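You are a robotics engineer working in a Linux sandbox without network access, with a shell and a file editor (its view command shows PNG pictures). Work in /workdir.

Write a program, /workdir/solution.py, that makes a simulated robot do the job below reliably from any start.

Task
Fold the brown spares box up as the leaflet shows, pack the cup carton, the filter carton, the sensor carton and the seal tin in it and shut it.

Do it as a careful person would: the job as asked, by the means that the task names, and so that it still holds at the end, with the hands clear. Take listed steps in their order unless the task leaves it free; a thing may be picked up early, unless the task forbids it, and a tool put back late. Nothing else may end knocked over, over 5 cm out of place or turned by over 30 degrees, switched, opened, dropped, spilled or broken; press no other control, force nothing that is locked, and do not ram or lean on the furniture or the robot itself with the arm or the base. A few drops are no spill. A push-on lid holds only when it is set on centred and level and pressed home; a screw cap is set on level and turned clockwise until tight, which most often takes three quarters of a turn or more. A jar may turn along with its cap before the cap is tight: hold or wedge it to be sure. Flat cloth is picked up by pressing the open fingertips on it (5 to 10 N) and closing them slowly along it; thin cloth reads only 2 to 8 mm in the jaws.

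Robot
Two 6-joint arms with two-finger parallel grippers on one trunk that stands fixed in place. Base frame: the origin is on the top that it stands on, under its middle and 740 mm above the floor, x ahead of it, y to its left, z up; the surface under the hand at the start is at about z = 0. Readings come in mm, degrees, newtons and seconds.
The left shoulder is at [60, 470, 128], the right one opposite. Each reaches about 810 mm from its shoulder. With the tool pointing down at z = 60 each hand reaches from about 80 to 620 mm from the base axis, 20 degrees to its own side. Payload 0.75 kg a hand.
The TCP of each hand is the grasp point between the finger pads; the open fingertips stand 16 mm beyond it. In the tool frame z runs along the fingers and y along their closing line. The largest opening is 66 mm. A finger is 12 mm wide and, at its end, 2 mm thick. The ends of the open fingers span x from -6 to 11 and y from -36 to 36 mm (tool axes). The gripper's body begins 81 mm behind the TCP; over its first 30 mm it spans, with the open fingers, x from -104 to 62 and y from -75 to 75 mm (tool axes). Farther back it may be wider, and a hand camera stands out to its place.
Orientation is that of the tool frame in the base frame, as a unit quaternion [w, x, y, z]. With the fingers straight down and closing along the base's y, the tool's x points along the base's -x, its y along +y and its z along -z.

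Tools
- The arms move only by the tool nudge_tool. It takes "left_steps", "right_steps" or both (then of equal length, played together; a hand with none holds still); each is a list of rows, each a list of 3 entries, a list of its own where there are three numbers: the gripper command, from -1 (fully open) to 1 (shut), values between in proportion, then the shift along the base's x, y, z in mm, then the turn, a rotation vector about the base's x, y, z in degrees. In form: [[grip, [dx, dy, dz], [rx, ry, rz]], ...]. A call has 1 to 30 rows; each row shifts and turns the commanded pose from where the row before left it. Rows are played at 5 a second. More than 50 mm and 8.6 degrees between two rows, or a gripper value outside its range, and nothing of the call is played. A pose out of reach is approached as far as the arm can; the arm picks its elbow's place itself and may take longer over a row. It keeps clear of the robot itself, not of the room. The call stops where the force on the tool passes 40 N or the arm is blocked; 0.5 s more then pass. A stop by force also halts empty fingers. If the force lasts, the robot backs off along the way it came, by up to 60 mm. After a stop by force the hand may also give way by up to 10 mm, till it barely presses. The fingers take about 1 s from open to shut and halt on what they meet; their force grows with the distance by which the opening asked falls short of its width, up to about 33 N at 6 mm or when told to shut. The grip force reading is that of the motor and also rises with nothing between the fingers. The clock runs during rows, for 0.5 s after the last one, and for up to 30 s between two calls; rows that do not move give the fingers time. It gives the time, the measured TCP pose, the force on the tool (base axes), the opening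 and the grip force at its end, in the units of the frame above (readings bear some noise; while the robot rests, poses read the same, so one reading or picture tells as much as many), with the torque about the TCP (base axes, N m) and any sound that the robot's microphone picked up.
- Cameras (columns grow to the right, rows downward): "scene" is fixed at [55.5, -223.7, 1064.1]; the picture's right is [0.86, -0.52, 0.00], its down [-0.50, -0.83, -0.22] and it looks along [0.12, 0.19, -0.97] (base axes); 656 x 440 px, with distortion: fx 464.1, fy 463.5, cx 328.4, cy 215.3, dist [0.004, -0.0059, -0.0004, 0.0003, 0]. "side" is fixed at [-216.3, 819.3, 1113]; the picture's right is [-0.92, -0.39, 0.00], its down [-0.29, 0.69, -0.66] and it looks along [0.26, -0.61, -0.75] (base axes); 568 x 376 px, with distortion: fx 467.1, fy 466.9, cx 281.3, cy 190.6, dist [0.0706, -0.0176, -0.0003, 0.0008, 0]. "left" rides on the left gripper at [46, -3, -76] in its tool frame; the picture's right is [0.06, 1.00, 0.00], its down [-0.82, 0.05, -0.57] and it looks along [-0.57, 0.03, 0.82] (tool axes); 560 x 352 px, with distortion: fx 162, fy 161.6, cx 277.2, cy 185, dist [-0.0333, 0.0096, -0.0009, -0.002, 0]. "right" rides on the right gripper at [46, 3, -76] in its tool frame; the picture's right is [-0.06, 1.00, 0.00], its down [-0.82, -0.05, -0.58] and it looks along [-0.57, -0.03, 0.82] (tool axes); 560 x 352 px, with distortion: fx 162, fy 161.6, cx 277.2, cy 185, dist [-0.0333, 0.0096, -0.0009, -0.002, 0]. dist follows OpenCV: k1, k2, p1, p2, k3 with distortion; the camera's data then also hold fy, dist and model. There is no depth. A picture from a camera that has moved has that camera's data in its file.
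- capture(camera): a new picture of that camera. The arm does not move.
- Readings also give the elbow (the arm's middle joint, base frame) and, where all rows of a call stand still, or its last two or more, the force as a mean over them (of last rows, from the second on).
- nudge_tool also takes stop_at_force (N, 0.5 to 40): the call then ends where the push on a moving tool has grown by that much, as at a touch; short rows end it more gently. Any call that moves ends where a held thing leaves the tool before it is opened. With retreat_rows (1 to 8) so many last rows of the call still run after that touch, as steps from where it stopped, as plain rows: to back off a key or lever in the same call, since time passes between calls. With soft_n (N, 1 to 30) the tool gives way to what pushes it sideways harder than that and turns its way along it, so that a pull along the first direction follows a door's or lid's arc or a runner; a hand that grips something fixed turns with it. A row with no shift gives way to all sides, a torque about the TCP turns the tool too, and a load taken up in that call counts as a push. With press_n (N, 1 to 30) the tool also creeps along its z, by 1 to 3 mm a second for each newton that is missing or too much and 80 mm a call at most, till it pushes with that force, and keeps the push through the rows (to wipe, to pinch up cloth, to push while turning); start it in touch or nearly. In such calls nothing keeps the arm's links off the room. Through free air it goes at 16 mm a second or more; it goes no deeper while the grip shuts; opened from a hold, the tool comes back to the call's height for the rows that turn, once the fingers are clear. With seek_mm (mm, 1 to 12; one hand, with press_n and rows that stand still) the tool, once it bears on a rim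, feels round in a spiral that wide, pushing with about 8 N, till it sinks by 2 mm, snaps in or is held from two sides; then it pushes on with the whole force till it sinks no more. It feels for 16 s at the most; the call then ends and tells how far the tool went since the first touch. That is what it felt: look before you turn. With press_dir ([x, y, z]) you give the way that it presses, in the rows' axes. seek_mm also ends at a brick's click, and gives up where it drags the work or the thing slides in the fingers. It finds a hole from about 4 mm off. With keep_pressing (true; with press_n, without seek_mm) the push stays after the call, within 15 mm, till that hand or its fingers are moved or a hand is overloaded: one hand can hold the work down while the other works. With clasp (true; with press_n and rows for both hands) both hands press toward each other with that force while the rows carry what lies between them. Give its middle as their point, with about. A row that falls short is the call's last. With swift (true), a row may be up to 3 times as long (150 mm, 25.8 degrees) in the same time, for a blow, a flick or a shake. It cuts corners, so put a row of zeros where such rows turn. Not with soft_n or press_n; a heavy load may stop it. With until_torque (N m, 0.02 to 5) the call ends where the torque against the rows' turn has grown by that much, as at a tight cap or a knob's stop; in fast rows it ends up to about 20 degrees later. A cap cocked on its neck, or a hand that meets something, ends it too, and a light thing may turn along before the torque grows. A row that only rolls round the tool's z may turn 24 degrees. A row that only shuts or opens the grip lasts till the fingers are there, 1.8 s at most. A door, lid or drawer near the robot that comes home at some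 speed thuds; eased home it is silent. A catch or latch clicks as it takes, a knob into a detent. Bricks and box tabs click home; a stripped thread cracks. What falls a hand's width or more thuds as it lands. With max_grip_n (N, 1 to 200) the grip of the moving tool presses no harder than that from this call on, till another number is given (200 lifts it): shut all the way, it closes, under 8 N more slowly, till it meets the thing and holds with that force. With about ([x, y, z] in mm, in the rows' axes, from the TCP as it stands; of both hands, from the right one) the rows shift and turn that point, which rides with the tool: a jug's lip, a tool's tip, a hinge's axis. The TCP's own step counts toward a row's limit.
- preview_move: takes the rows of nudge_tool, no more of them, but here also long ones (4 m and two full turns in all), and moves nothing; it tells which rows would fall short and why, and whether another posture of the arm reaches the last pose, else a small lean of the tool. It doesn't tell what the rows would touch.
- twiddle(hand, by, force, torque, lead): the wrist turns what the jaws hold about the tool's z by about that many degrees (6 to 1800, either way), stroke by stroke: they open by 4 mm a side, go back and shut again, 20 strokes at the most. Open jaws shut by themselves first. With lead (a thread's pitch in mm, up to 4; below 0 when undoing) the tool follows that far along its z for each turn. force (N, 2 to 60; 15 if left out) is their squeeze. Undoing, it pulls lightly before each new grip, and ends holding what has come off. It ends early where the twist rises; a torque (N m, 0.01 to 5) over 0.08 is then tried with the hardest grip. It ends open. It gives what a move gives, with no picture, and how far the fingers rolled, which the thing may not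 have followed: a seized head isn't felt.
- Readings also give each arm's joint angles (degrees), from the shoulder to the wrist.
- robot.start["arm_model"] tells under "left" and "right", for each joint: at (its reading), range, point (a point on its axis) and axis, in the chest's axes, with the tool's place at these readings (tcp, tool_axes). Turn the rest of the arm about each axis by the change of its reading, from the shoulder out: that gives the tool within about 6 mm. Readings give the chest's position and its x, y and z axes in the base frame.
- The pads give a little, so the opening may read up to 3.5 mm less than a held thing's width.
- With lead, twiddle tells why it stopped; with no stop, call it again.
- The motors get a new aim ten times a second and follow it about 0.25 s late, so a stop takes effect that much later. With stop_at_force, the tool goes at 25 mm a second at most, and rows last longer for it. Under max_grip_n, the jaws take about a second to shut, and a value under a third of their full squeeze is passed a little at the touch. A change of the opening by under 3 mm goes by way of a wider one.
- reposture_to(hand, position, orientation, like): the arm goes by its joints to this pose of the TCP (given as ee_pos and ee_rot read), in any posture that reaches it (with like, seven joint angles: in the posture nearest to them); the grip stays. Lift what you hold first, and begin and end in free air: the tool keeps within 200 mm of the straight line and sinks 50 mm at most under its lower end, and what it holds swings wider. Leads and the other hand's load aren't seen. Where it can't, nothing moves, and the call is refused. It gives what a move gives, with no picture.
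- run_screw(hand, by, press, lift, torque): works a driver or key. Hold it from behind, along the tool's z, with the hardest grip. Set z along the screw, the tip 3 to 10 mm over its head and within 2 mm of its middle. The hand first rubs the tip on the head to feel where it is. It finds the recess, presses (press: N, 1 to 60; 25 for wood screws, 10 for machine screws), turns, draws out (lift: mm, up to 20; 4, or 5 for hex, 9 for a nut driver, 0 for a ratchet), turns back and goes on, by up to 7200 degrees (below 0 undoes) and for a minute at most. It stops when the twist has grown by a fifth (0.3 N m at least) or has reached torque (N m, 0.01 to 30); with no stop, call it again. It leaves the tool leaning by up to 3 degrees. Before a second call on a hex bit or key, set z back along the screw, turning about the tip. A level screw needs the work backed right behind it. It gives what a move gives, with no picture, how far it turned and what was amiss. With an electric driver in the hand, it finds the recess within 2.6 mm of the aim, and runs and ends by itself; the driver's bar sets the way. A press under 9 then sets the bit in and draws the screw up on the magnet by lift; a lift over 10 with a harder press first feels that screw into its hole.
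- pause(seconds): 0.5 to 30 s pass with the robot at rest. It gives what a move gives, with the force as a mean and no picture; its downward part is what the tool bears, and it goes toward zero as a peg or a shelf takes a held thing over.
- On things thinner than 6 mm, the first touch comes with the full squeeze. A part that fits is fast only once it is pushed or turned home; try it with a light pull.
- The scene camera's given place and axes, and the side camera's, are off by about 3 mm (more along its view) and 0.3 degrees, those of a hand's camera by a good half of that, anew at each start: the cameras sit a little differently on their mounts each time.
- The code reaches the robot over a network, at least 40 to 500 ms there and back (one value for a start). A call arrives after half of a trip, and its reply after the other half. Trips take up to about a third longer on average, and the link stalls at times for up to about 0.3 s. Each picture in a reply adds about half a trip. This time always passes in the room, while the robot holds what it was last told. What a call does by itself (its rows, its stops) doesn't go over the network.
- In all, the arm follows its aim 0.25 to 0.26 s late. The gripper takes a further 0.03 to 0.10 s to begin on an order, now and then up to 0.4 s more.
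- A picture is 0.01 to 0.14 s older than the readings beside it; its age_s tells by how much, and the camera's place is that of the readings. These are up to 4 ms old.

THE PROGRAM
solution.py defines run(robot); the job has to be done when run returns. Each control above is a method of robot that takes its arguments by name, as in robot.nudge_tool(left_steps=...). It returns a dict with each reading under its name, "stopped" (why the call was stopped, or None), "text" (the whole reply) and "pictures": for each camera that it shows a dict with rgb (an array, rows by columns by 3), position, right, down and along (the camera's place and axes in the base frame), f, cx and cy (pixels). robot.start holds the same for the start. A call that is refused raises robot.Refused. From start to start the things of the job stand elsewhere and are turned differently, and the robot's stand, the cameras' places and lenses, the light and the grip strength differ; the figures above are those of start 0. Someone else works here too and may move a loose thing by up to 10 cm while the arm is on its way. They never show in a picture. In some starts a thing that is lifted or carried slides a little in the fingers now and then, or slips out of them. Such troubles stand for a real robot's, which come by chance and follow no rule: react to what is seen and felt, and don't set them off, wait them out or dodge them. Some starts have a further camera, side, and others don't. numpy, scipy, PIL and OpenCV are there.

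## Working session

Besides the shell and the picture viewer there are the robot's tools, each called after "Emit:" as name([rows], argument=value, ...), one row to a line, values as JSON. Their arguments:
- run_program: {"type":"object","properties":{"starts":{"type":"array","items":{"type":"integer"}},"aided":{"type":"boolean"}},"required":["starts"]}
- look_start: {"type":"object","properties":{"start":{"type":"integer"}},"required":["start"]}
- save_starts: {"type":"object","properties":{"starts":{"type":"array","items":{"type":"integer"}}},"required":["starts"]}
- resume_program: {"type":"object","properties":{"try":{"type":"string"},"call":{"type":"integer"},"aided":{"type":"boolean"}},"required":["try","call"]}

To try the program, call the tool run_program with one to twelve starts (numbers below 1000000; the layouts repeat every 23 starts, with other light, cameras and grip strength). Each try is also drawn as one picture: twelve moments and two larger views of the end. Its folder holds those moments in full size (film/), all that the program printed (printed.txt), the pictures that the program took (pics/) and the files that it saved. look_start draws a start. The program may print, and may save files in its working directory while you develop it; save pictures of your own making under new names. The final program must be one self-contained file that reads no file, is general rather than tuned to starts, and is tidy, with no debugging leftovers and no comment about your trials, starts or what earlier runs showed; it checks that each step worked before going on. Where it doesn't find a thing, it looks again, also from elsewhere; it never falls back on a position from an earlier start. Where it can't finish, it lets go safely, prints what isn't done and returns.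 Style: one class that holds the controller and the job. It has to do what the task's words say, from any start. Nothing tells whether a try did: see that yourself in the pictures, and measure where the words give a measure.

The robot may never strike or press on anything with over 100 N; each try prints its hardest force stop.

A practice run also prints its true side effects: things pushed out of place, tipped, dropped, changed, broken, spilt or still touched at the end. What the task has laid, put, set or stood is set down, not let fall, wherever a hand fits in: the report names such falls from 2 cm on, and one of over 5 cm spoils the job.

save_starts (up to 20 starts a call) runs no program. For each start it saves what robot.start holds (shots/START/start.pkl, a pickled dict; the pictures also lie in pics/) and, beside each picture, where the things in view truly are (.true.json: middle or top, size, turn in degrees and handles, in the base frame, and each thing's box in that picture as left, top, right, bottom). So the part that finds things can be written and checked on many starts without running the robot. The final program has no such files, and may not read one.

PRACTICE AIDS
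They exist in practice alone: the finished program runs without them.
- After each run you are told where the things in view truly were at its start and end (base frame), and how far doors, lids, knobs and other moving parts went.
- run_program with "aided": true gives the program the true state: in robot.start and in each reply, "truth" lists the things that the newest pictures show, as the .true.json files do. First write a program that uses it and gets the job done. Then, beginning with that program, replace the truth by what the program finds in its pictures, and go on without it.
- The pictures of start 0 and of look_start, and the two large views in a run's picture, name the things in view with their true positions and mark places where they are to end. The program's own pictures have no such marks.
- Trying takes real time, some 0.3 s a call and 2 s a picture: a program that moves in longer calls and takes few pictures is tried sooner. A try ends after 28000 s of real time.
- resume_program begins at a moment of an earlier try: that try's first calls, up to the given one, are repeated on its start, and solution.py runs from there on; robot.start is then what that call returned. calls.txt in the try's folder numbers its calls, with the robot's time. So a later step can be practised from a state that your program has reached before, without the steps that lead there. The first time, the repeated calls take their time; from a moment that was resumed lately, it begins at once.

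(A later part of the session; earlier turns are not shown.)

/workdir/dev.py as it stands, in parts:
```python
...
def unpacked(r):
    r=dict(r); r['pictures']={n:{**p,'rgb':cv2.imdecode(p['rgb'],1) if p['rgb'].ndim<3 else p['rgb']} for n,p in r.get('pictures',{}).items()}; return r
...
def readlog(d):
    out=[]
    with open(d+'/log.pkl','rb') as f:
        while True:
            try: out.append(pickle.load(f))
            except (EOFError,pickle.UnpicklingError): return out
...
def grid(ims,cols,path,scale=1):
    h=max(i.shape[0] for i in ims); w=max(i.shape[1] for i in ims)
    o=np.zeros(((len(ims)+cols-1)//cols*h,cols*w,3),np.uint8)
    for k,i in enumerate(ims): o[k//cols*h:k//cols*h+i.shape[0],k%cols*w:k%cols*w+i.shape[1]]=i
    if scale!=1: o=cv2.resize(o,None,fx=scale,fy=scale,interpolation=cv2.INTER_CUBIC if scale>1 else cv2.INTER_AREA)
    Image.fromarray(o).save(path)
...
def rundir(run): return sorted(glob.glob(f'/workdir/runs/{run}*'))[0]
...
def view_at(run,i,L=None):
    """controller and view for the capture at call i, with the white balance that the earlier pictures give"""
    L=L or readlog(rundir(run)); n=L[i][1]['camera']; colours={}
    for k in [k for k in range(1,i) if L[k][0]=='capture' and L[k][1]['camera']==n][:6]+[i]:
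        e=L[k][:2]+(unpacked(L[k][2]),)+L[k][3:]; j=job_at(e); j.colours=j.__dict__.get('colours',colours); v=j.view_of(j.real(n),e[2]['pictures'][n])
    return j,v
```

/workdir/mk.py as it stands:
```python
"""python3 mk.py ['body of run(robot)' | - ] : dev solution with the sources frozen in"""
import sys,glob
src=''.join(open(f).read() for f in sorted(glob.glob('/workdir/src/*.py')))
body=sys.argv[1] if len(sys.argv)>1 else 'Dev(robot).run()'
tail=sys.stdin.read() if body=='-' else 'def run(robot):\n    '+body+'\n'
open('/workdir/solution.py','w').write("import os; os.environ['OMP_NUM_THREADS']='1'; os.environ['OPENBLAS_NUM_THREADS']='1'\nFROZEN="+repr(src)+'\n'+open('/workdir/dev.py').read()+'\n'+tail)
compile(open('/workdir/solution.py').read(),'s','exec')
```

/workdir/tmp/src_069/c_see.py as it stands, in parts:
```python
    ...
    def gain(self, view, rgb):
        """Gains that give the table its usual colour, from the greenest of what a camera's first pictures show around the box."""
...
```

View /workdir/tmp/v.png

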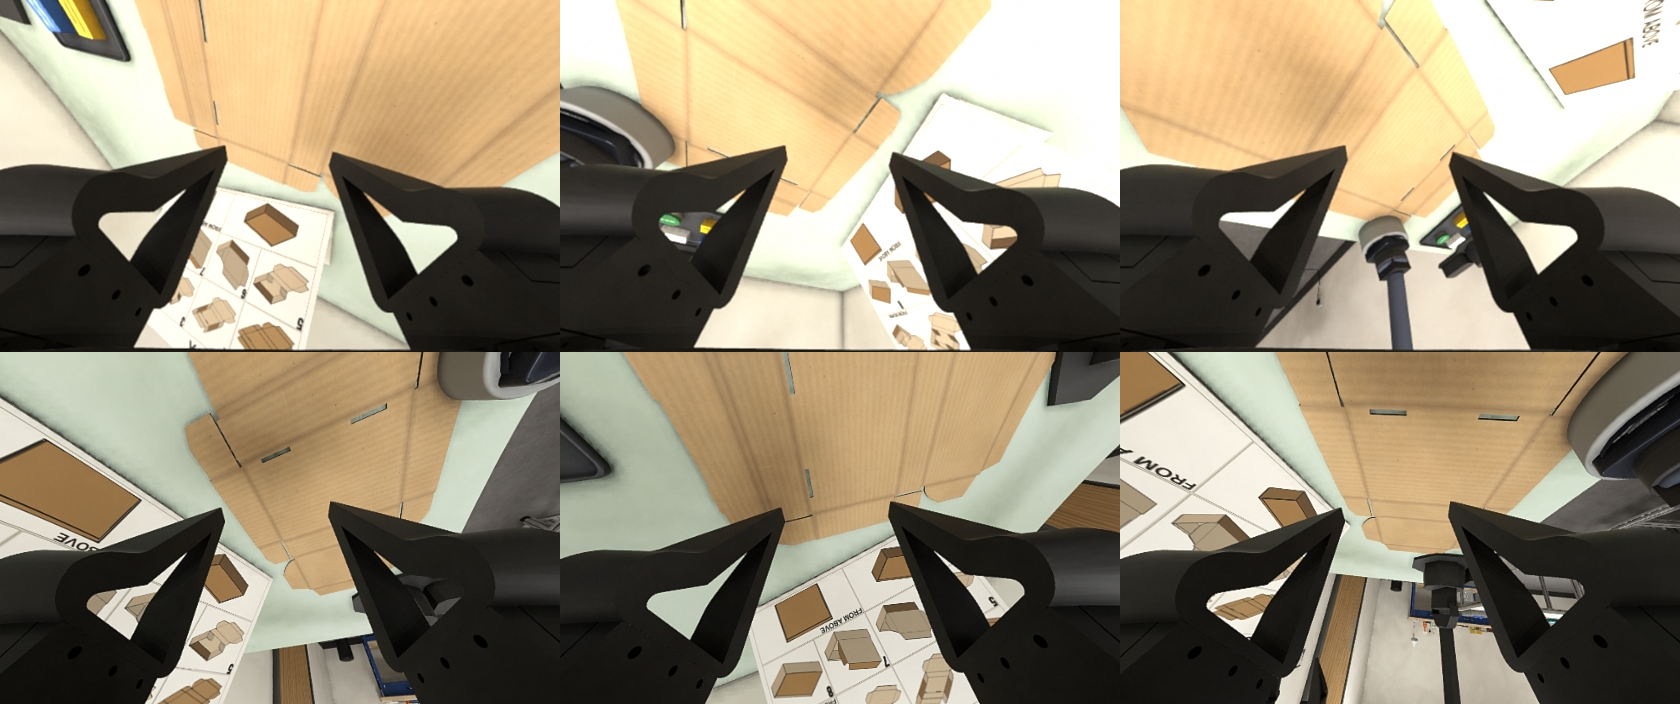

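```bash
cd /workdir && cat dev.py | head -150; head -c 1500 runs/071_start231/calls.txt; cat runs/071_start231/pics/011_left.json
```

```text
import pickle, numpy as np, time, sys, glob, os, cv2, copy, traceback
from PIL import Image
np.set_printoptions(precision=1,suppress=True,linewidth=200)
def source(parts=None):
    return ''.join(open(f).read() for f in sorted(glob.glob('/workdir/src/*.py')))
import types; sys.modules['job']=types.ModuleType('job'); G=sys.modules['job'].__dict__
SRC=globals().get('FROZEN') or source()
exec(compile(SRC,'<job>','exec'),G); globals().update({k:v for k,v in G.items() if not k.startswith('__') and k!='run'})
import linecache; linecache.cache['<job>']=(len(SRC),None,SRC.splitlines(True),'<job>')
TN={'front':'front wall','rim':'wall top','inner':'inner wall','back':'back wall','lid':'lid','flap':'lid flap'}
for s,n in (('+','right'),('-','left')): TN.update({'side'+s:n+' side','front ear'+s:n+' front ear','back ear'+s:n+' back ear','wing'+s:n+' lid wing'})
def where():
    f=sys._getframe(); out=[]
    while f:
        if f.f_code.co_filename=='<job>' and f.f_code.co_name not in ('run','attempt','play','<listcomp>'): out.append((f.f_code.co_name,f.f_lineno-f.f_code.co_firstlineno))
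        f=f.f_back
    return out[::-1]
def packed(r):
    r=dict(r); r['pictures']={n:{**p,'rgb':cv2.imencode('.png',np.ascontiguousarray(p['rgb']),[cv2.IMWRITE_PNG_COMPRESSION,1])[1]} for n,p in r.get('pictures',{}).items()}; return r
def unpacked(r):
    r=dict(r); r['pictures']={n:{**p,'rgb':cv2.imdecode(p['rgb'],1) if p['rgb'].ndim<3 else p['rgb']} for n,p in r.get('pictures',{}).items()}; return r
class Rec:
    def __init__(s,robot):
        s.robot=robot; s.start=robot.start; s.Refused=robot.Refused; s.f=open('log.pkl','wb'); s.n=0; s.last=robot.start; s.job=None; s.time=robot.start.get('time_s',0)
        s.keep=getattr(robot,'mock',0) is not True
        pickle.dump(('start',{},packed(robot.start),None,[]),s.f)
    def __getattr__(s,n):
        def f(**k):
            r=getattr(s.robot,n)(**k); s.n+=1; s.last=r
            if 'time_s' in r: s.time=r['time_s']
            if r.get('stopped') and s.job: s.job.log('STOP',r['stopped'][:110],where()[:3])
            if s.keep: pickle.dump((n,k,packed(r),s.job.snap() if s.job else None,where()),s.f); s.f.flush()
            return r
        return f
def readlog(d):
    out=[]
    with open(d+'/log.pkl','rb') as f:
        while True:
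            try: out.append(pickle.load(f))
            except (EOFError,pickle.UnpicklingError): return out
def truth_of(r,mirrored=False):
    T={t['name']:t for t in r.get('truth',[])}; out={}
    for k,n in TN.items():
        if mirrored: k=k.translate(str.maketrans('+-','-+'))
        if 'brown spares box '+n in T: out[k]=T['brown spares box '+n]['now']
    if 'brown spares box' in T:
        b=T['brown spares box']; out['box']=[b['centre'][0],b['centre'][1],b['yaw'],b['tilt'],b['centre'][2]]
        if mirrored: out['box'][1]*=-1; out['box'][2]=(360-b['yaw'])%360-180
    return out
def short(k): return k.replace('front ear','fe').replace('back ear','be').replace('side','s').replace('wing','w')
class Dev(BoxJob):
    def __init__(s,robot,record=True):
        s.out=open('out.txt','a') if record else sys.stdout
        super().__init__(Rec(robot) if record else robot)
        s.first=0; s.last_step=99
        if record: s.robot.job=s; open('src.txt','w').write(SRC)
    def log(s,*a): print(f'[{getattr(s.robot,"n",0)}]',*a,file=s.out,flush=True)
    def snap(s): return {k:v for k,v in s.__dict__.items() if k not in ('robot','out','edges','first','last_step') and not callable(v)}
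    def truth(s): return truth_of(s.robot.last,s.mirrored)
    def errors(s):
        t=s.truth(); b=t.pop('box',None)
        return (f"dbox {s.state[SLOT['box']]-b[:3]} " if b else '')+' '.join(f'{short(k)} {s.angle(k):.0f}/{v:.0f}' for k,v in t.items() if abs(v-s.angle(k))>3.5)
    def steps(s): return list(super().steps())[s.first:s.last_step]
    def attempt(s,what,stage,step,arguments,creases):
        i=[x[2:4] for x in BoxJob.steps(s)].index((step,arguments))
        pickle.dump((s.robot.n,s.snap()),open(f'ck_{i}.pkl','wb')); s.index=i
        s.log('STEP',i,step.__name__,*arguments,'t',round(s.robot.time),'box',s.state[SLOT['box']])
        super().attempt(what,stage,step,arguments,creases)
        t=s.truth()
        if creases and t: s.log('  done',' '.join(f'{short(k)} {s.angle(k):.0f}/{t.get(k,np.nan):.0f}' for k in creases))
    def look(s,*hands,doubtful=()):
        before={h:s.fingertip(h) for h in hands}; t0=time.process_time(); moved=super().look(*hands,doubtful=doubtful)
        s.log('  look',*[f'{h[0]} {s.fingertip(h)-before[h]}' for h in hands],f'moved {moved:.0f} cpu {time.process_time()-t0:.1f}',s.errors())
        return moved
    def resume(s,run,step,last=99):
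        n,d=pickle.load(open(glob.glob(f'/workdir/runs/{run}*/ck_{step}.pkl')[0],'rb')); s.__dict__.update(d); s.robot.n=n; s.first=step; s.last_step=last; s.index=step-1
        open('first.txt','w').write(str(n)); s.begin=lambda:None; return s
    def load(s,run,call):
        e=entry(run,call); s.__dict__.update(e[3]); s.robot.n=call; open('first.txt','w').write(str(call))
        if 'time_s' in e[2]: s.read(e[2])
        return s
    def run(s):
        try: super().run()
        except Exception: s.log('CRASH',traceback.format_exc()); print('crash')
        s.log('END t',round(s.robot.time),s.errors())
    def st(s,h,f=0,tag=''):
        t=s.truth(); b=t.pop('box',None); o=s.__dict__.setdefault('_told',{})
        ch=' '.join(f"{short(k)}={v:.0f}" for k,v in t.items() if abs(v-o.get(k,0))>1.4); o.update({k:v for k,v in t.items() if abs(v-o.get(k,0))>1.4})
        s.log(tag,h[0],'tip',s.fingertip(h,f),'F',s.force[h].round(),'w',s.width[h],'box',b and [int(x) for x in b[:4]],ch)
    def draw(s,view,state=None):
        im=view['rgb'].clip(0,255).astype(np.uint8).copy()
        e=s.seen_edges(view,s.state if state is None else state)
        for p,b in zip(e['pixels'],e['behind']):
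            if b>.99: im[int(round(p[1])),int(round(p[0]))]=(0,0,255)
        return im
def grid(ims,cols,path,scale=1):
    h=max(i.shape[0] for i in ims); w=max(i.shape[1] for i in ims)
    o=np.zeros(((len(ims)+cols-1)//cols*h,cols*w,3),np.uint8)
    for k,i in enumerate(ims): o[k//cols*h:k//cols*h+i.shape[0],k%cols*w:k%cols*w+i.shape[1]]=i
    if scale!=1: o=cv2.resize(o,None,fx=scale,fy=scale,interpolation=cv2.INTER_CUBIC if scale>1 else cv2.INTER_AREA)
    Image.fromarray(o).save(path)
class Fake:
    def __init__(s,start): s.start=start; s.last=start; s.n=0
def shot(n): return pickle.load(open(f'/workdir/shots/{n}/start.pkl','rb'))
def lastrun(k=1): return sorted(glob.glob('/workdir/runs/*'))[-k]
def rundir(run): return sorted(glob.glob(f'/workdir/runs/{run}*'))[0]
Z=np.zeros(3); A=np.array
def hull_points(opening):
    secs=[(16,-2.6,9.4,0,2),(8,-6,11.5,0,4.5),(0,-9,14,.5,7.5),(-20,-17,17,2,16),(-40,-28,27,4,26),(-75,-28,27,5,27)]
    P=[]
    for z in np.arange(16,-76,-4.):
        c=[np.interp(-z,[-s[0] for s in secs],[s[k] for s in secs]) for k in range(1,5)]
        for x in np.linspace(c[0],c[1],5):
            for y in (c[2],(c[2]+c[3])/2,c[3]): P+=[(x,opening/2+y,z),(x,-opening/2-y,z)]
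    n=len(P)
    for lo,hi in (((-40,-75,-105),(35,75,-75)),((40,-12,-95),(62,12,-73)),((-120,-25,-148),(-40,25,-100)),((-38,-38,-230),(38,38,-105))):
        P+=[(x,y,z) for x in np.linspace(lo[0],hi[0],6) for y in np.linspace(lo[1],hi[1],11) for z in np.linspace(lo[2],hi[2],4)]
    return np.array(P),n
def panel_gaps(j,pts,state=None):
    out={}
    for name,(sh,R) in j.frames(state,local=True).items():
        l=(pts-sh)@R; c=j.outline(name); s=np.roll(c,-1,0)-c; n=unit(np.stack([s[:,1],-s[:,0]],1))
        d=np.maximum(((l[:,None,:2]-c)*n).sum(2).max(1),0); e=np.maximum(np.abs(l[:,2]-1.5)-1.5,0); out[name]=np.hypot(d,e)
    return out
def first_of(d): return int(open(d+'/first.txt').read()) if os.path.exists(d+'/first.txt') else 0
def entry(run,call):
    d=rundir(run); e=readlog(d)[call-first_of(d)]; return e[:2]+(unpacked(e[2]),)+e[3:]
def job_at(e,start=None):
    """a controller as it was just after the call of this log entry"""
    j=Dev.__new__(Dev); j.out=sys.stdout; j.robot=Fake(e[2]); j.edges=j.edge_points(); j.clicks=0; j.__dict__.update(copy.deepcopy(e[3]))
    if 'left_ee_pos' in e[2]: j.read(e[2])
    return j
def view_at(run,i,L=None):
    """controller and view for the capture at call i, with the white balance that the earlier pictures give"""
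    L=L or readlog(rundir(run)); n=L[i][1]['camera']; colours={}
    for k in [k for k in range(1,i) if L[k][0]=='capture' and L[k][1]['camera']==n][:6]+[i]:
        e=L[k][:2]+(unpacked(L[k][2]),)+L[k][3:]; j=job_at(e); j.colours=j.__dict__.get('colours',colours); v=j.view_of(j.real(n),e[2]['pictures'][n])
    return j,v
1 6.3 s reposture_to
2 7.2 s reposture_to
3 8.8 s nudge_tool
4 10.9 s nudge_tool
5 11.0 s capture
6 11.2 s capture
7 18.4 s nudge_tool
8 19.5 s pause
9 19.6 s capture
10 22.6 s nudge_tool
11 23.6 s pause
12 23.7 s capture
13 27.1 s nudge_tool
14 28.2 s pause
15 28.3 s capture
16 31.2 s nudge_tool
17 31.3 s capture
18 31.5 s capture
19 32.9 s reposture_to
20 33.7 s reposture_to
21 34.5 s nudge_tool
22 35.4 s nudge_tool
23 35.5 s capture
24 35.6 s capture
25 35.9 s capture
26 36.0 s capture
27 40.7 s nudge_tool
28 41.8 s pause
29 41.9 s capture
30 44.8 s nudge_tool
31 45.9 s pause
32 46.0 s capture
33 49.3 s nudge_tool
34 50.4 s pause
35 50.5 s capture
36 53.5 s nudge_tool
37 53.6 s capture
38 53.7 s capture
39 55.2 s reposture_to
40 56.0 s reposture_to
41 56.9 s nudge_tool
42 57.7 s nudge_tool
43 57.8 s capture
44 58.0 s capture
45 58.2 s capture
46 58.4 s capture
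47 63.2 s nudge_tool
48 64.3 s pause
49 64.4 s capture
50 67.3 s nudge_tool
51 68.5 s pause
52 68.5 s capture
53 71.9 s nudge_tool
54 73.0 s pause
55 73.1 s capture
56 76.0 s nudge_tool
57 76.1 s capture
58 76.3 s capture
59 81.2 s nudge_tool
60 82.3 s pause
61 82.3 s capture
62 85.5 s nudge_tool
63 86.6 s pause
64 86.7 s capture
65 90.4 s nudge_tool
66 91.5 s pause
67 91.6 s capture
68 96.0 s nudge_tool
69 96.0 s capture
70 96.2 s capture
71 102.8 s nudge_tool
72 104.1 s nudge_tool
73 106.7 s nudge_tool
74 110.3 s nudge_tool
75 111.6 s nudge_tool
76 114.2 s nudge_tool
77 115.8 s nudge_tool
78 117.4 s nudge_tool
79 1{"position": [110.8, 214.8, 204.7], "right": [-0.1288, 0.9005, -0.4154], "down": [0.7187, 0.3734, 0.5864], "along": [0.6832, -0.223, -0.6954], "f": 162.0, "cx": 277.2, "cy": 185.0, "fy": 161.6, "dist": [-0.0333, 0.0096, -0.0009, -0.002, 0], "model": "radial", "age_s": 0.105}
```

```bash
cd /workdir && python3 mk.py
```

```text
(no output)
```

Emit:
run_program(starts=[231,230], aided=true)

```text
start 231: the program ran to its end; ended at 1208 s after 648 calls; force stops 0; side effects: none; picture: runs/072_start231/film.png
truly, at the start (base frame, mm): brown spares box middle [163.0, 87.0, 2.0], turned 0.0 degrees; cup carton middle [127.0, -287.0, 15.0], turned -174.0 degrees; brown spares box inside top [163.0, 88.0, 3.0], turned 0.0 degrees; filter carton middle [40.0, -291.0, 14.0], turned 177.0 degrees; sensor carton middle [124.0, -202.0, 14.0], turned 179.0 degrees; seal tin middle [37.0, -204.0, 14.0], turned -178.0 degrees; brown spares box right lid wing middle [273.0, 276.0, 2.0], turned to 0.0 degrees (shut 90.0, open 0.0); brown spares box lid flap middle [163.0, 359.0, 2.0], turned to 0.0 degrees (shut 90.0, open 0.0);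 brown spares box lid middle [163.0, 273.0, 2.0], turned to 0.0 degrees (shut 90.0, open 0.0); brown spares box right back ear middle [283.0, 182.0, 2.0], turned to 0.0 degrees (shut 90.0, open 0.0); spares tray middle [82.0, -245.0, 6.0], turned -178.0 degrees; leaflet middle [471.0, 80.0, 133.0], turned -73.0 degrees; brown spares box back wall middle [163.0, 182.0, 2.0], turned to -0.0 degrees (shut 90.0, open 0.0); brown spares box left lid wing middle [53.0, 276.0, 2.0], turned to 0.0 degrees (shut 90.0, open 0.0); brown spares box right side middle [284.0, 87.0, 2.0], turned to 0.0 degrees (shut 90.0, open 0.0)
truly, at the end (base frame, mm): brown spares box middle [185.0, -5.0, 2.0], turned 6.0 degrees; brown spares box inside top [185.0, -3.0, 3.0], turned 6.0 degrees; leaflet middle [471.0, 80.0, 133.0], turned -73.0 degrees; brown spares box right back ear middle [248.0, 70.0, 26.0], turned to 89.4 degrees (shut 90.0, open 0.0); brown spares box wall top middle [192.0, -73.0, 50.0], turned to 81.6 degrees (shut 90.0, open 0.0); brown spares box front wall middle [192.0, -76.0, 26.0], turned to 89.5 degrees (shut 90.0, open 0.0); spares tray middle [82.0, -246.0, 6.0], turned -178.0 degrees; brown spares box inner wall middle [191.0, -69.0, 27.0], turned to 97.5 degrees (shut 90.0, open 0.0); brown spares box lid flap middle [191.0, -65.0, 28.0], turned to 86.3 degrees (shut 90.0, open 0.0); brown spares box back wall middle [178.0, 68.0, 26.0], turned to 87.4 degrees (shut 90.0, open 0.0); brown spares box right lid wing middle [275.0, 8.0, 30.0], turned to 95.6 degrees (shut 90.0, open 0.0)
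truly, parts that move: brown spares box right lid wing turns from 90 (shut) to 0 (open) degrees: 0 at the start, 0 to 164.8 on the way, 95.6 at the end; brown spares box lid flap turns from 90 (shut) to 0 (open) degrees: 0 at the start, -19.8 to 124.4 on the way, 86.3 at the end; brown spares box lid turns from 90 (shut) to 0 (open) degrees: 0 at the start, -0.2 to 93.4 on the way, 93.4 at the end; brown spares box right back ear turns from 90 (shut) to 0 (open) degrees: 0 at the start, -21.1 to 138.3 on the way, 89.4 at the end; brown spares box back wall turns from 90 (shut) to 0 (open) degrees: -0 at the start, -1.2 to 90.6 on the way, 87.4 at the end; brown spares box left lid wing turns from 90 (shut) to 0 (open) degrees: 0 at the start, 0 to 164.2 on the way, 94.8 at the end; brown spares box right side turns from 90 (shut) to 0 (open) degrees: 0 at the start, -0.1 to 143.8 on the way, 89.9 at the end; brown spares box left back ear turns from 90 (shut) to 0 (open) degrees: 0 at the start, -17.1 to 138.3 on the way, 89.3 at the end
Trying again to calibrate a hand: the left hand's pictures do not suit the blank.
Trying again to calibrate a hand: the left hand's pictures do not suit the blank.

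start 230: the program ran to its end; ended at 1129 s after 554 calls; force stops 0; side effects: none; picture: runs/072_start230/film.png
truly, at the start (base frame, mm): brown spares box middle [159.0, 139.0, 2.0], turned 18.0 degrees; cup carton middle [87.0, -313.0, 15.0], turned 79.0 degrees; brown spares box inside top [158.0, 140.0, 3.0], turned 18.0 degrees; filter carton middle [108.0, -228.0, 14.0], turned 70.0 degrees; sensor carton middle [169.0, -335.0, 14.0], turned 72.0 degrees; seal tin middle [192.0, -251.0, 14.0], turned 75.0 degrees; brown spares box right front ear middle [303.0, 82.0, 2.0], turned to -0.0 degrees (shut 90.0, open 0.0); brown spares box inner wall middle [204.0, -4.0, 2.0], turned to 0.0 degrees (shut 90.0, open 0.0); brown spares box wall top middle [196.0, 21.0, 2.0], turned to -0.0 degrees (shut 90.0, open 0.0); brown spares box front wall middle [188.0, 47.0, 2.0], turned to -0.0 degrees (shut 90.0, open 0.0); leaflet middle [486.0, 77.0, 133.0], turned -90.0 degrees; brown spares box right side middle [274.0, 175.0, 2.0], turned to 0.0 degrees (shut 90.0, open 0.0); brown spares box left front ear middle [73.0, 10.0, 2.0], turned to -0.0 degrees (shut 90.0, open 0.0); brown spares box left side middle [44.0, 102.0, 2.0], turned to 0.0 degrees (shut 90.0, open 0.0); brown spares box right back ear middle [245.0, 266.0, 2.0], turned to 0.0 degrees (shut 90.0, open 0.0); brown spares box back wall middle [130.0, 230.0, 2.0], turned to -0.0 degrees (shut 90.0, open 0.0)
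truly, at the end (base frame, mm): brown spares box middle [191.0, -8.0, 2.0], turned 4.0 degrees; brown spares box inside top [191.0, -6.0, 3.0], turned 4.0 degrees; leaflet middle [486.0, 77.0, 133.0], turned -90.0 degrees; spares tray middle [139.0, -282.0, 6.0], turned 75.0 degrees; brown spares box right back ear middle [256.0, 66.0, 26.0], turned to 89.4 degrees (shut 90.0, open 0.0); brown spares box wall top middle [197.0, -76.0, 50.0], turned to 84.9 degrees (shut 90.0, open 0.0); brown spares box front wall middle [197.0, -79.0, 26.0], turned to 89.4 degrees (shut 90.0, open 0.0); brown spares box inner wall middle [196.0, -72.0, 27.0], turned to 94.2 degrees (shut 90.0, open 0.0); brown spares box lid flap middle [196.0, -68.0, 25.0], turned to 85.3 degrees (shut 90.0, open 0.0); brown spares box back wall middle [186.0, 65.0, 26.0], turned to 87.5 degrees (shut 90.0, open 0.0)
truly, parts that move: brown spares box right front ear turns from 90 (shut) to 0 (open) degrees: -0 at the start, -13.9 to 137.1 on the way, 89.7 at the end; brown spares box inner wall turns from 90 (shut) to 0 (open) degrees: 0 at the start, -0.5 to 109.5 on the way, 94.2 at the end; brown spares box wall top turns from 90 (shut) to 0 (open) degrees: -0 at the start, -0.6 to 98.2 on the way, 84.9 at the end; brown spares box front wall turns from 90 (shut) to 0 (open) degrees: -0 at the start, -1.2 to 90.7 on the way, 89.4 at the end; brown spares box right side turns from 90 (shut) to 0 (open) degrees: 0 at the start, -0.1 to 140.8 on the way, 89.7 at the end; brown spares box left front ear turns from 90 (shut) to 0 (open) degrees: -0 at the start, -18.9 to 138 on the way, 89.6 at the end; brown spares box left side turns from 90 (shut) to 0 (open) degrees: 0 at the start, 0 to 142.7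 on the way, 89.7 at the end; brown spares box right back ear turns from 90 (shut) to 0 (open) degrees: 0 at the start, -13.8 to 137.6 on the way, 89.4 at the end
```

```bash
cd /workdir && cp tmp/solution_071.py solution.py; cut -c1-220 runs/072_start231/out.txt | head -90; echo; grep -n "TROUBLE\|CRASH\|DROP" runs/072_start230/out.txt
```

```text
[0] leaflet 0.71 386.0 52.0 -72
[0] leaflet 0.73 374.0 52.0 -73
[6] leaflet 0.71 384.4561690739353 52.24982202891482 -73
[6] leaflet 0.72 387.4561690739353 49.24982202891482 -73
[6]   look for cup carton scene 0.93 132 -290 (56.0, 38.0, 22.0)
[6]   look for filter carton scene 0.91 46 -293 (54.0, 34.0, 20.0)
[6]   look for sensor carton scene 0.87 130 -204 (52.0, 32.0, 20.0)
[6]   look for seal tin scene 0.88 42 -206 (42.0, 42.0, 19.0)
[6] STEP 0 calibrate left t 10 box [168.5  85.2   0.1]
[18]   look moved 0 cpu 0.2 dbox [ 5.9 -1.7  0.1] 
[18] TROUBLE the left hand's pictures do not suit the blank
[24]   look moved 0 cpu 0.1 dbox [ 6.2 -1.7  0.1] 
[26]   look for cup carton scene 0.93 133 -289 (56.0, 38.0, 22.0)
[26]   look for cup carton scene 0.66 129 -282 (56.0, 22.0, 38.0)
[26]   look for cup carton scene 0.66 114 -283 (38.0, 22.0, 56.0)
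[26]   look for filter carton scene 0.91 46 -293 (54.0, 34.0, 20.0)
[26]   look for filter carton scene 0.63 45 -284 (54.0, 20.0, 34.0)
[26]   look for filter carton scene 0.64 27 -285 (34.0, 20.0, 54.0)
[26]   look for sensor carton scene 0.87 130 -204 (52.0, 32.0, 20.0)
[26]   look for sensor carton scene 0.61 129 -196 (52.0, 20.0, 32.0)
[26]   look for sensor carton scene 0.65 113 -201 (32.0, 20.0, 52.0)
[26]   look for seal tin scene 0.88 43 -206 (42.0, 42.0, 19.0)
[26]   look for seal tin scene 0.63 35 -200 (42.0, 19.0, 42.0)
[26]   look for seal tin scene 0.63 35 -200 (42.0, 19.0, 42.0)
[38]   look moved 0 cpu 0.2 dbox [ 6.4 -1.7  0.1] 
[38] TROUBLE the left hand's pictures do not suit the blank
[44]   look moved 0 cpu 0.1 dbox [ 6.6 -1.7  0.1] 
[46]   look for cup carton scene 0.93 133 -289 (56.0, 38.0, 22.0)
[46]   look for cup carton scene 0.66 130 -282 (56.0, 22.0, 38.0)
[46]   look for cup carton scene 0.66 114 -283 (38.0, 22.0, 56.0)
[46]   look for filter carton scene 0.91 47 -293 (54.0, 34.0, 20.0)
[46]   look for filter carton scene 0.63 46 -285 (54.0, 20.0, 34.0)
[46]   look for filter carton scene 0.64 28 -285 (34.0, 20.0, 54.0)
[46]   look for sensor carton scene 0.87 131 -204 (52.0, 32.0, 20.0)
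[46]   look for sensor carton scene 0.61 129 -196 (52.0, 20.0, 32.0)
[46]   look for sensor carton scene 0.66 113 -201 (32.0, 20.0, 52.0)
[46]   look for seal tin scene 0.88 43 -206 (42.0, 42.0, 19.0)
[46]   look for seal tin scene 0.63 36 -200 (42.0, 19.0, 42.0)
[46]   look for seal tin scene 0.63 36 -200 (42.0, 19.0, 42.0)
[58]   look moved 0 cpu 0.1 dbox [ 6.7 -1.8  0.1] 
[58] STEP 1 calibrate right t 74 box [169.4  87.    0.1]
[70]   look moved 0 cpu 0.2 dbox [ 6.5 -0.   0.1] 
[70] STEP 2 fold_side + t 94 box [167.5  86.1  -0. ]
[70] slide 19.0 [array([ 60. , 220. ,   4.5]), array([  40. , -150. ,    4.5])]
[85]   look r [ 7.8 -3.5  0.7] moved 6 cpu 0.2 dbox [ 4.5 -0.6  0.4] 
[85] make_room [190.5  83.4   9.4] (np.float64(13.84049174456078), array([166.5, 113.4,  34.4]))
[85] slide 18.0 [array([ 60. , 160. ,   4.5]), array([  40. , -150. ,    4.5])]
[101]   look r [7.5 5.9 1.3] moved 11 cpu 0.2 dbox [ 4.6 -0.5  0.3] 
[101] slide 18.0 [array([ 60. , 160. ,   4.5]), array([  40. , -150. ,    4.5])]
[115]   look r [ 0.7 -1.   0.7] moved 3 cpu 0.2 dbox [ 4.3 -0.4 -0.3] 
[115] choose left 14.0 (1,) [  0. -60.]
[123]   look l [ 0.4  0.9 -0.5] moved 0 cpu 0.2 dbox [ 3.9 -0.4 -0.3] 
[125]   peck [93.6 95.9  3.3] 4.0 65.8
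[127]   peck [99.4 96.6  0.6] 3.3 53.9
[135]   look l [ 1.3  0.5 -1. ] moved 2 cpu 0.4 dbox [ 4.1 -0.1  0.2] 
[135] choose left 20.0 (1, 25.0) None
[139]   look l [ 0.6  1.1 -0.1] moved 1 cpu 0.2 dbox [ 4.5 -0.4  0.1] 
[150]   look l [ 1.9 -3.1  0.8] moved 3 cpu 0.3 dbox [ 4.2 -0.6 -0. ] 
[150]   done s+ 86/85
[150] STEP 3 fold_side - t 241 box [164.2 112.4  35. ]
[150] slide 18.0 [array([ 60. , 160. ,   4.5]), array([  40. , -150. ,    4.5])]
[169]   look r [-10.2   0.1   1. ] moved 7 cpu 0.2 dbox [ 4.4 -0.4  0.3] 
[169] choose left 14.0 (1,) [  0. -60.]
[177]   look l [ 0.3  2.3 -0.1] moved 1 cpu 0.2 dbox [ 4.3 -0.3  0.3] 
[179]   peck [-94.8  96.1   3.9] 4.0 65.7
[181]   peck [-99.9  98.    1. ] 3.9 57.0
[189]   look l [ 1.8  1.1 -0.1] moved 2 cpu 0.3 dbox [ 3.9 -0.9 -0.5] 
[189] choose left 19.0 (1, 45.0) None
[193]   look l [-0.3  1.4 -2.4] moved 1 cpu 0.1 dbox [ 3.6 -0.5 -0.5] 
[204]   look l [-0.6 -1.7  1.5] moved 2 cpu 0.4 dbox [ 3.7 -0.8 -0.1] 
[204]   done s- 85/84
[204] STEP 4 fold_ear back + t 340 box [199.7  76.2  11.9]
[204] choose left 20.0 (0.0, -1, 0.0) None
[208]   look l [-1.  -0.3  1. ] moved 0 cpu 0.2 dbox [ 3.7 -0.6  0. ] 
[214]   done be+ 79/81
[214] STEP 5 fold_ear back - t 367 box [199.7  76.4  12. ]
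[214] choose left 20.0 (0.0, 1, 0.0) None
[218]   look l [ 1.3  0.5 -0.2] moved 0 cpu 0.1 dbox [3.5 0.2 0. ] 
[224]   done be- 79/81
[224] STEP 6 fold_ear front + t 395 box [199.5  76.2  12. ]
[224] choose right 20.0 (0.0, 1, 0.0) [  0. 100.]
[234]   look r [ 0.3  0.2 -1. ] moved 2 cpu 0.2 dbox [ 3.9 -0.1  0.1] 
[240]   done fe+ 79/81
[240] STEP 7 fold_ear front - t 441 box [198.9  77.9  12.1]
[240] choose right 18.0 (0.0, 1, 0.2) [  0. 100.]
[250]   look r [-0.5 -3.8 -2.2] moved 2 cpu 0.1 dbox [ 4.   0.3 -0.2] 
[256]   done fe- 79/80
[256] STEP 8 fold_front t 488 box [198.   79.3  11.8]
[259] choose right 20.0 (1, False) None
[263]   look r [-1.2 -1.3  3. ] moved 0 cpu 0.1 dbox [ 4.1 -0.4 -0. ] be+ 77/81
```

```bash
cd /workdir && cat src/e_fold.py
```

```text
    # ------------------------------------------------------------------ folding

    def angle(self, name):
        return float(self.state[SLOT[name][0]])

    def assume(self, angles):
        for name, angle in angles.items():
            self.state[SLOT[name]] = angle

    def shaped(self, angles):
        """The state with the creases at these angles."""
        state = self.state.copy()
        for crease, angle in angles.items():
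            state[SLOT[crease]] = angle
        return state

    def carried(self, name, stop, angles):
        """A stop given on the flat blank, taken along by a panel when the creases stand at these angles."""
        shift, rotation = self.frames(self.shaped(angles), local=True)[name]
        return stop._replace(point=shift + rotation @ stop.point, rotation=rotation @ stop.rotation,
                             push=rotation @ stop.push)

    def insist(self, hand, stop, most=16.0):
        """Leads the command on until the fingertip has got to a stop against the card's spring."""
        lead = np.zeros(3)
        for _ in range(3):
            short = stop.point - self.fingertip(hand, stop.finger)
            if np.linalg.norm(short) > 1.5:
                lead += 0.9 * short
                lead *= min(1.0, most / np.linalg.norm(lead))
                self.move(hand, [stop._replace(point=stop.point + lead)], 4.0)

    def enter_slit(self, inner):
        """Feels for the slit beside a back ear with the inner finger, stepping it out by the jaws alone. Gives the stop at which it sank in."""
        s, opening, card = np.sign(inner.point[0]), inner.opening, CARD + 1.0
        places = np.arange(95.0, 104.0, 0.2)
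        odds = np.exp(-np.square((places - 99.4) / 2.2))
        for count in range(10):
            above = inner._replace(point=np.array([inner.point[0] + s * (inner.opening - opening) / 2, inner.point[1], card + 6.0]), opening=opening)
            self.move("left", [above] * 3 + [above._replace(point=above.point - [0.0, 0.0, 7.0], push=(0.0, 0.0, -7.0))], 3.0)
            tip = self.fingertip("left", inner.finger)
            self.log("  peck", tip, round(card, 1), self.width["left"])
            if count and tip[2] < card - 1.3:
                return inner._replace(point=np.array([*tip[:2], card - CARD - 1.0]), opening=opening, push=(0.0, 0.0, -6.0))
            card = card if count else tip[2]
            self.move("left", [above], 3.0)
            odds *= 1.0 - 0.95 * np.exp(-np.square((places - s * tip[0]) / 0.9))
            opening = np.clip(opening + 2.0 * (s * tip[0] - places[odds.argmax()]), 46.0, OPENING)
        raise Trouble("the finger did not find the slit beside the ear")

    def start_side(self, sign):
        """Pinches a side's back ear across its width and rolls the side up with it."""
        name, s = "side" + sign, float(sign + "1")

        def plan(closing):
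            inner = Stop(np.array([94.0 * s, 95.0, 12.0]), lean(-5 * s, 0, [closing, 0, 0]), -closing * s, OPENING)
            held = Stop(np.array([121.2 * s, 95.0, -0.5]), lean(0, 0, [closing, 0, 0]), 0, 30.0)
            loose = Stop(np.array([124.0 * s, 95.0, 2.0]), held.rotation, 0, 52.0)
            return ([inner._replace(point=inner.point + [0.0, 0.0, 35.0]), inner]
                    + [self.carried(name, held, {name: angle}) for angle in (10, 20, 30, 40, 48, 55)]
                    + [self.carried(name, loose._replace(point=loose.point + [0, 0, z]), {name: 55}) for z in (0, 8, 30)])

        stops = self.prepare("left", plan, [(1,), (-1,)], [(-20.0 * s, -20.0), (0.0, -40.0), (0.0, -60.0)])
        self.move("left", stops[1:2], free=True)
        down = self.enter_slit(stops[1])
        level = down._replace(rotation=turn([0, (5.0 + 0.8 * np.sin(2.0 * self.tries)) * s, 0]) @ down.rotation, opening=46.0)
        pinch = level._replace(point=down.point + [22.0 * s, 0.0, 0.4], finger=0, opening=30.0)
        self.move("left", [down._replace(opening=down.opening / 2 + 24.0), down._replace(opening=48.0), level] + [pinch] * 5, 3.0, max_grip_n=25)
        self.check_grip("left", "ear", 42.3)
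        self.move("left", stops[2:8], 5.0)
        self.wait(3)
        self.move("left", stops[8:], max_grip_n=200)
        self.assume({name: 27.0})
        self.look("left", doubtful=[name])
        if self.angle(name) < 14.0:
            raise Trouble("the side did not come up")

    def fold_side(self, sign):
        """Pushes a side far over the floor and holds it there, so that it springs back to upright."""
        name, s = "side" + sign, float(sign + "1")

        def plan(closing, v):
            def pushing(angle, lift=0.0):
                edge = self.carried(name, Stop(np.array([(144.7 if angle < 82 else 134.7) * s, v, 0.0]), np.eye(3), 0, 0), {name: angle}).point
                below = min(10.0, edge[2] - 2.0) * (angle < 82) * np.array([0.14 * s, 0.0, 1.0])
                return Stop(edge - below + [0.0, 0.0, lift], lean(8 * s, 10, [closing, 0, 0]), closing * s,
                            np.interp(angle, [30, 90], [OPENING, 24.0]))
            first = pushing(np.clip(self.angle(name), 20.0, 75.0))
            first = first._replace(point=first.point + [6.0 * s, 0.0, 0.0])
            return ([first._replace(point=first.point + [0.0, 0.0, 45.0]), first]
                    + [pushing(angle) for angle in (45, 60, 75, 90, 105, 120, 133, 145) if angle > self.angle(name)]
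                    + [pushing(angle) for angle in (125, 105, 85, 72)] + [pushing(72, 40.0)])

        if self.angle(name) < 14.0:
            self.start_side(sign)
        stops = self.prepare("left", plan, list(product((1, -1), (25.0, 45.0))), [(-20.0 * s, -20.0), (0.0, -40.0), (0.0, -60.0)])
        self.move("left", stops[1:2], 15.0, True)
        self.move("left", stops[2:-5], 5.0)
        self.insist("left", stops[-6])
        self.wait(6)
        self.move("left", stops[-5:], 10.0)
        self.assume({name: 85.0, "front ear" + sign: -8.0, "back ear" + sign: -8.0})
        self.loosen(**{f"{end} ear{sign}": [5.0] for end in ("front", "back")})
        self.look("left", doubtful=[name])
        if self.angle(name) < 76.0:
            raise Trouble("the side does not stay up")

    def twist(self, hand, name, stops, rest):
        """Pinches a panel at the third stop, takes it round to the tenth, holds it there and lets it spring back."""
        self.move(hand, stops[1:2], 15.0, True)
        self.move(hand, stops[2:3] * 4)
        self.check_grip(hand, name.strip("+-"))
        self.move(hand, stops[3:10], 9.0)
        self.wait(6)
        self.check_grip(hand, name.strip("+-"))
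        self.move(hand, stops[10:], 12.0)
        self.assume({name: rest})
        self.loosen(**{name: [4.0]})

    def fold_ear(self, end, sign):
        """Pinches an ear of an upright side from above and twists it well past square."""
        name, side = f"{end} ear{sign}", "side" + sign
        s, t = float(sign + "1"), 1.0 if end == "back" else -1.0
        hand = "left" if end == "back" else "right"

        def plan(ahead, closing, tilt):
            def at(angle, opening, out=0.0):
                rotation = aim([-s, -tilt * t, 0.0], np.array([0, 0, closing]))
                stop = Stop(np.array([(121.0 + out) * s, (100.5 - 10.0 * tilt) * t, 1.5]), rotation, 0, opening)
                return self.carried(name, stop, {name: angle, side: 88.0})
            now = self.angle(name)
            return ([at(now, 30.0 + ahead / 3, out)._replace(rotation=at(now + ahead, 0.0).rotation) for out in (50.0, 0.0)]
                    + [at(angle, 0.0) for angle in np.linspace(now + ahead, 138, 8)]
                    + [at(110, 0.0), at(82, 0.0), at(82, 18.0), at(82, 18.0, 50.0)])

        spots = [(u * s, -v * t) for u in (-55.0, 0.0) for v in (20.0, 55.0)] + [(0.0, -100.0 * t), (0.0, -150.0 * t)]
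        self.twist(hand, name, self.prepare(hand, plan, list(product((0.0, 24.0, 36.0), (1, -1), (0.0, 0.2))), spots), 79.0)

    @staticmethod
    def tipped(stop, pivot, angle):
        """A stop turned about a line across the box that lies on the table at this y."""
        rotation, pivot = turn([angle, 0.0, 0.0]), np.array([0.0, pivot, 0.0])
        return stop._replace(point=pivot + rotation @ (stop.point - pivot), rotation=rotation @ stop.rotation)

    def tip_box(self, hand, pivot, angle):
        """Pinches a side and tips the box by it. Setting it down again leaves the hand holding it on the table."""
        def plan(closing):
            pinch = Stop(np.array([96.5, 16.0, 25.0]), lean(0, -29 * SIGN[hand], [closing, 0, 0]), 0, 0.0)
            above = pinch._replace(point=pinch.point - 55.0 * pinch.rotation[:, 2], opening=30.0)
            return [above, pinch._replace(opening=30.0), pinch, self.tipped(pinch, pivot, angle)]

        stops = self.prepare(hand, plan, [(SIGN[hand],)])
        self.move(hand, stops[1:2], 15.0, True)
        self.move(hand, stops[2:3] * 4)
        self.check_grip(hand, "side")
        self.way_down[hand] = [stops[2], stops[2]._replace(push=(0.0, 0.0, -18.0))]
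        self.move(hand, stops[3:], 8.0)
        self.check_grip(hand, "side")

    def front_plan(self, closing, bent):
        """One finger lifts the flat front from below, or the jaws straddle the bent one. That finger
        rolls the inner wall over while the other backs the front wall."""
        def at(front, over, reach, tilt, opening=None, push=(0.0, 0.0, 0.0), gap=0.0):
            inner = max(min(over / 2, 12.0), over - 96.0)
            angles = {"front": front, "rim": over - inner, "inner": inner}
            tip = self.carried("inner", Stop(np.array([50.0, -126.7 - reach, 0.0]), np.eye(3), 0, 0.0), angles).point
            if opening is None:
                opening = ((turn([front, 0, 0]) @ (tip + [0.0, 73.0, 0.0]))[2] + gap) / np.sin(np.radians(front + tilt))
            return Stop(tip, lean(0, -tilt, [0, closing, 0]), closing, min(opening, 64.0), push)

        def shifted(stop, *shift):
            return stop._replace(point=stop.point + shift)

        rolling = [(89, 50, 37, 38, 64.0, (0, 2, -2)), (90, 85, 37, 36, None, (0, 3, -6)), (90, 108, 36, 24, None, (0, 3, -8)),
                   (89, 125, 34, 14, None, (0, -3, -9), 5.0), (89, 142, 33, 6, None, (0, -6, -7), 4.0), (89, 155, 33, 0, None, (0, -6, -3), 2.0)]
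        if bent:
            front = min(self.angle("front"), 65.0)
            astride = at(front, min(self.angle("rim") + self.angle("inner"), 115.0), 33, 90.0 - front, 64.0)
            return ([shifted(astride, 0.0, -30.0, 45.0), shifted(astride, 0.0, -8.0, 12.0), astride]
                    + [at(angle, over, 30, 90.0 - angle, gap=1.0) for angle, over in np.linspace((front + 6.0, 116.0), (90.0, 130.0), 3)]
                    + [at(*stage) for stage in rolling[-2:]])
        under = Stop(np.array([50.0, -150.0, 7.0]), lean(0, -38, [0, closing, 0]), closing, 0.0)
        return ([shifted(under, 0.0, -45.0, 40.0), shifted(under, 0.0, -15.0, 8.0), under]
                + [shifted(at(front, 22, 45.3, 38, 0.0), 0.0, 10.0, -24.0) for front in (22, 32, 42)]
                + [at(*stage) for stage in [(55, 16, 24, 38, 0.0), (70, 16, 31, 38, 20.0), (84, 18, 36, 38, 50.0)] + rolling])

    def fold_front(self):
        """Tips the blank up to get a finger under the front, then folds the front wall over the ears."""
        if self.clicks:
            return
        bent = self.angle("front") > 25.0 and self.angle("rim") + self.angle("inner") > 35.0
        self.withdraw("left")
        stops = self.prepare("right", self.front_plan, [(1, bent), (-1, bent)])
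        self.tip_box("left", 292.0, 0.0 if bent else -9.0)
        self.move("right", stops[1:3], 10.0, True)
        self.set_down("left")
        self.move("right", stops[3:6], 6.0)
        if not bent:
            self.assume({"front": 42.0, "rim": 11.0, "inner": 10.0, "side+": 89.0})
            self.look("right", doubtful=["front"])
        if self.angle("front") < 25.0:
            raise Trouble("the finger did not get under the front")
        self.assume({"front": 52.0, "rim": 46.0, "inner": 38.0})
        for stop in stops[6:]:
            self.move("right", [stop], 6.0)
        self.relax("right")
        self.release("left", 20.0)
        self.withdraw("left")
        self.lock_front(stops[0].finger)
        self.assume({"front": 89.5, "rim": 82.0, "inner": 97.0, "side-": 89.0, "front ear+": 90.0, "front ear-": 90.0})
        self.move("right", [self.here("right", OPENING)._replace(point=self.fingertip("right") + [0.0, -25.0, 25.0])], 15.0, True)
        self.loosen(box=[6.0, 6.0, 3.0])
        self.look("right")

    def lock_front(self, closing):
        """Squeezes the foot of the inner wall to the front wall, so that its tabs slide to their slots, then strokes and presses them in."""
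        def at(opening, height, push=0.0, tilt=0.0):
            point = np.array([u, outer + max(opening, 9.0) / 2, height])
            return Stop(point, lean(0, tilt, [0, closing, 0]), 0, opening, (0.0, 0.0, push))

        u, outer, _ = self.fingertip("right", -closing)
        self.move("right", [at(self.grip["right"], 7.0, -6.0)], 3.0)
        self.move("right", [at(opening, 7.0) for opening in np.arange(24.0, -1.0, -4.0).repeat(2)] + [at(0.0, 7.0)] * 3)
        for _ in range(3):
            if self.width["right"] > 10.5:
                self.move("right", [at(0.0, 9.0, 3.0, -12.0), at(0.0, 7.0)], 3.0)
        self.check_grip("right", "folded front wall", 8.0)
        outer = self.fingertip("right", -closing)[1]
        for height, squeeze in ((7.0, 11), (24.0, 11), (16.0, 15), (24.0, 19)):
            if not self.clicks:
                if height > 7.0:
                    self.move("right", [self.here("right", 15.0)] * 2 + [at(15.0, height)], 6.0)
                self.move("right", [at(0.0, height)] * 5, max_grip_n=squeeze)
                self.move("right", [at(0.0, height - 3.5, -11.0)] * 2, 2.0)
        loose = self.here("right", 18.0)
        self.move("right", [loose] * 3 + [loose._replace(point=at(4.0, 62.0).point)] + [at(4.0, 62.0)] * 2, 8.0, max_grip_n=200)
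        self.move("right", [at(4.0, 51.0)] + [at(4.0, 50.5, -10.0)] * 2 + [at(4.0, 62.0)], 3.0)
        if not self.clicks:
            raise Trouble("the tabs of the inner wall did not click")
```

```bash
cd /workdir && cut -c1-200 runs/072_start231/out.txt | sed -n 90,125p; python3 - <<'E'
import sys; sys.path.insert(0,'/workdir')
from dev import *
L=readlog(rundir('072_start231'))
ims=[]
for i,e in enumerate(L[:60]):
    if e[0]=='capture' and e[1]['camera']=='left' and i>46:
        j,v=view_at('072_start231',i,L)
        raw=unpacked(e[2])['pictures']['left']['rgb']
        print(i, j.gain(v,raw.astype(np.float32)), (raw[...,0]>=250).mean(), (raw[...,1]>=250).mean())
        ims+= [v['rgb'].clip(0,255).astype(np.uint8), np.repeat(((v['card']+1)*127).astype(np.uint8)[...,None],3,2), cv2.applyColorMap((v['brown']*500).clip(0,255).astype(np.uint8),cv2.COLORMAP_JET)[...,::-1]]
grid(ims,3,'tmp/v.png')
E
```

```text
[263]   look r [-1.2 -1.3  3. ] moved 0 cpu 0.1 dbox [ 4.1 -0.4 -0. ] be+ 77/81
[263] choose left 20.0 (-1,) None
[267]   look l [ 0.2 -0.7 -1.1] moved 0 cpu 0.1 dbox [ 3.9 -0.5 -0. ] be+ 77/81
[277]   look r [ 4.2 -3.1  0.9] moved 5 cpu 0.3 dbox [ 3.5 -0.6  0.3] fe+ 80/86 be+ 77/81
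[291] STOP stopped in row 2 (right hand): the held thing left the tool; the commanded pose is now the measured one [('fold_front', 21), ('withdraw', 2), ('travel', 38)]
[292] STOP stopped in row 15 (right hand): the held thing left the tool; the commanded pose is now the measured one [('fold_front', 21), ('withdraw', 2), ('travel', 38)]
[293] STOP stopped in row 1 (right hand): the held thing left the tool; the commanded pose is now the measured one [('fold_front', 21), ('withdraw', 2), ('travel', 38)]
[307]   look r [-3.5  6.2  1.1] moved 8 cpu 0.1 dbox [ 5.3 -0.9 -0.1] be+ 76/80
[307]   done front 90/89 rim 82/83 inner 97/96
[307] STEP 9 raise_back t 572 box [199.3  76.1  11.9]
[309] choose right 20.0 (1,) None
[314]   look r [-0.5 -0.2 -1. ] moved 1 cpu 0.1 dbox [ 5.9 -0.5  0.1] be+ 76/80
[323]   look r [0.4 2.  1.3] moved 2 cpu 0.1 dbox [ 5.6 -0.   0.6] be+ 76/80
[324] choose left 20.0 (-1,) None
[328]   look l [-1.3  0.8 -0.6] moved 1 cpu 0.1 dbox [ 4.9 -0.6  0.3] be+ 76/80
[328] choose right 20.0 (1,) None
[332]   look r [-0.6  1.4 -0. ] moved 1 cpu 0.1 dbox [ 5.6 -0.4  0.6] be+ 76/80
[349]   look l [-1.1  4.   0.7] moved 4 cpu 0.7 dbox [ 4.6 -1.   0.5] flap 3/-0 be+ 76/87
[349]   done back 34/32 lid 15/18 flap 3/-0
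[349] STEP 10 square_back t 641 box [188.6  -9.    3.5]
[349] choose left 8.0 (-1, 0) [ 30. -20.]
[357]   look l [ 0.8  0.6 -0. ] moved 1 cpu 0.2 dbox [ 4.7 -1.2  0.7] flap 3/-0 be+ 76/87
[364]   look l [-0.7  2.  -1.3] moved 1 cpu 0.5 dbox [ 5.3 -0.8  0.7] be+ 76/88
[364]   done back 41/43 lid 20/19
[364] STEP 11 fold_wing - t 674 box [188.3 -10.8   3.7]
[364] make_room [188.3 -10.8   3.7] (np.float64(17.22113359406235), array([188.3,   4.2,  -6.3]))
[366] choose right 20.0 (1,) None
[372]   look r [ 0.4 -1.1 -1.5] moved 1 cpu 0.2 dbox [ 5.5 -1.3  0.7] be+ 76/87 be- 81/85
[381]   look r [0.2 3.  1.6] moved 4 cpu 0.3 dbox [ 5.5 -1.8  0.7] flap 3/-0 be+ 76/87 be- 81/85
[381] choose left 20.0 (1, 28) [-30.   0.]
[389]   look l [-0.3 -0.5  1.4] moved 2 cpu 0.2 dbox [ 4.1 -2.   0.4] flap 3/-0 be+ 76/87 be- 81/85
[395] choose left 20.0 (1, 33) None
[400]   look l [1.2 5.6 0.3] moved 3 cpu 0.3 dbox [ 4.3 -2.3 -0.4] flap 3/-4 be+ 75/87 be- 81/85
[402] STOP stopped in row 16 (left hand): the held thing left the tool; the commanded pose is now the measured one [('fold_wing', 30), ('move', 4)]
[409]   look l [-1.8 -1.1 -0.2] moved 1 cpu 0.6 dbox [ 2.6 -0.9  0.1] flap 3/-4 be+ 75/87
[409]   done back 39/38 lid 14/nan w- 96/95
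49 [0.8 0.8 0.8] 0.28603896103896104 0.13977780032467532
52 [0.8 0.8 0.8] 0.30550426136363634 0.21161728896103896
55 [0.8 0.8 0.8] 0.34682934253246755 0.17639001623376624
```

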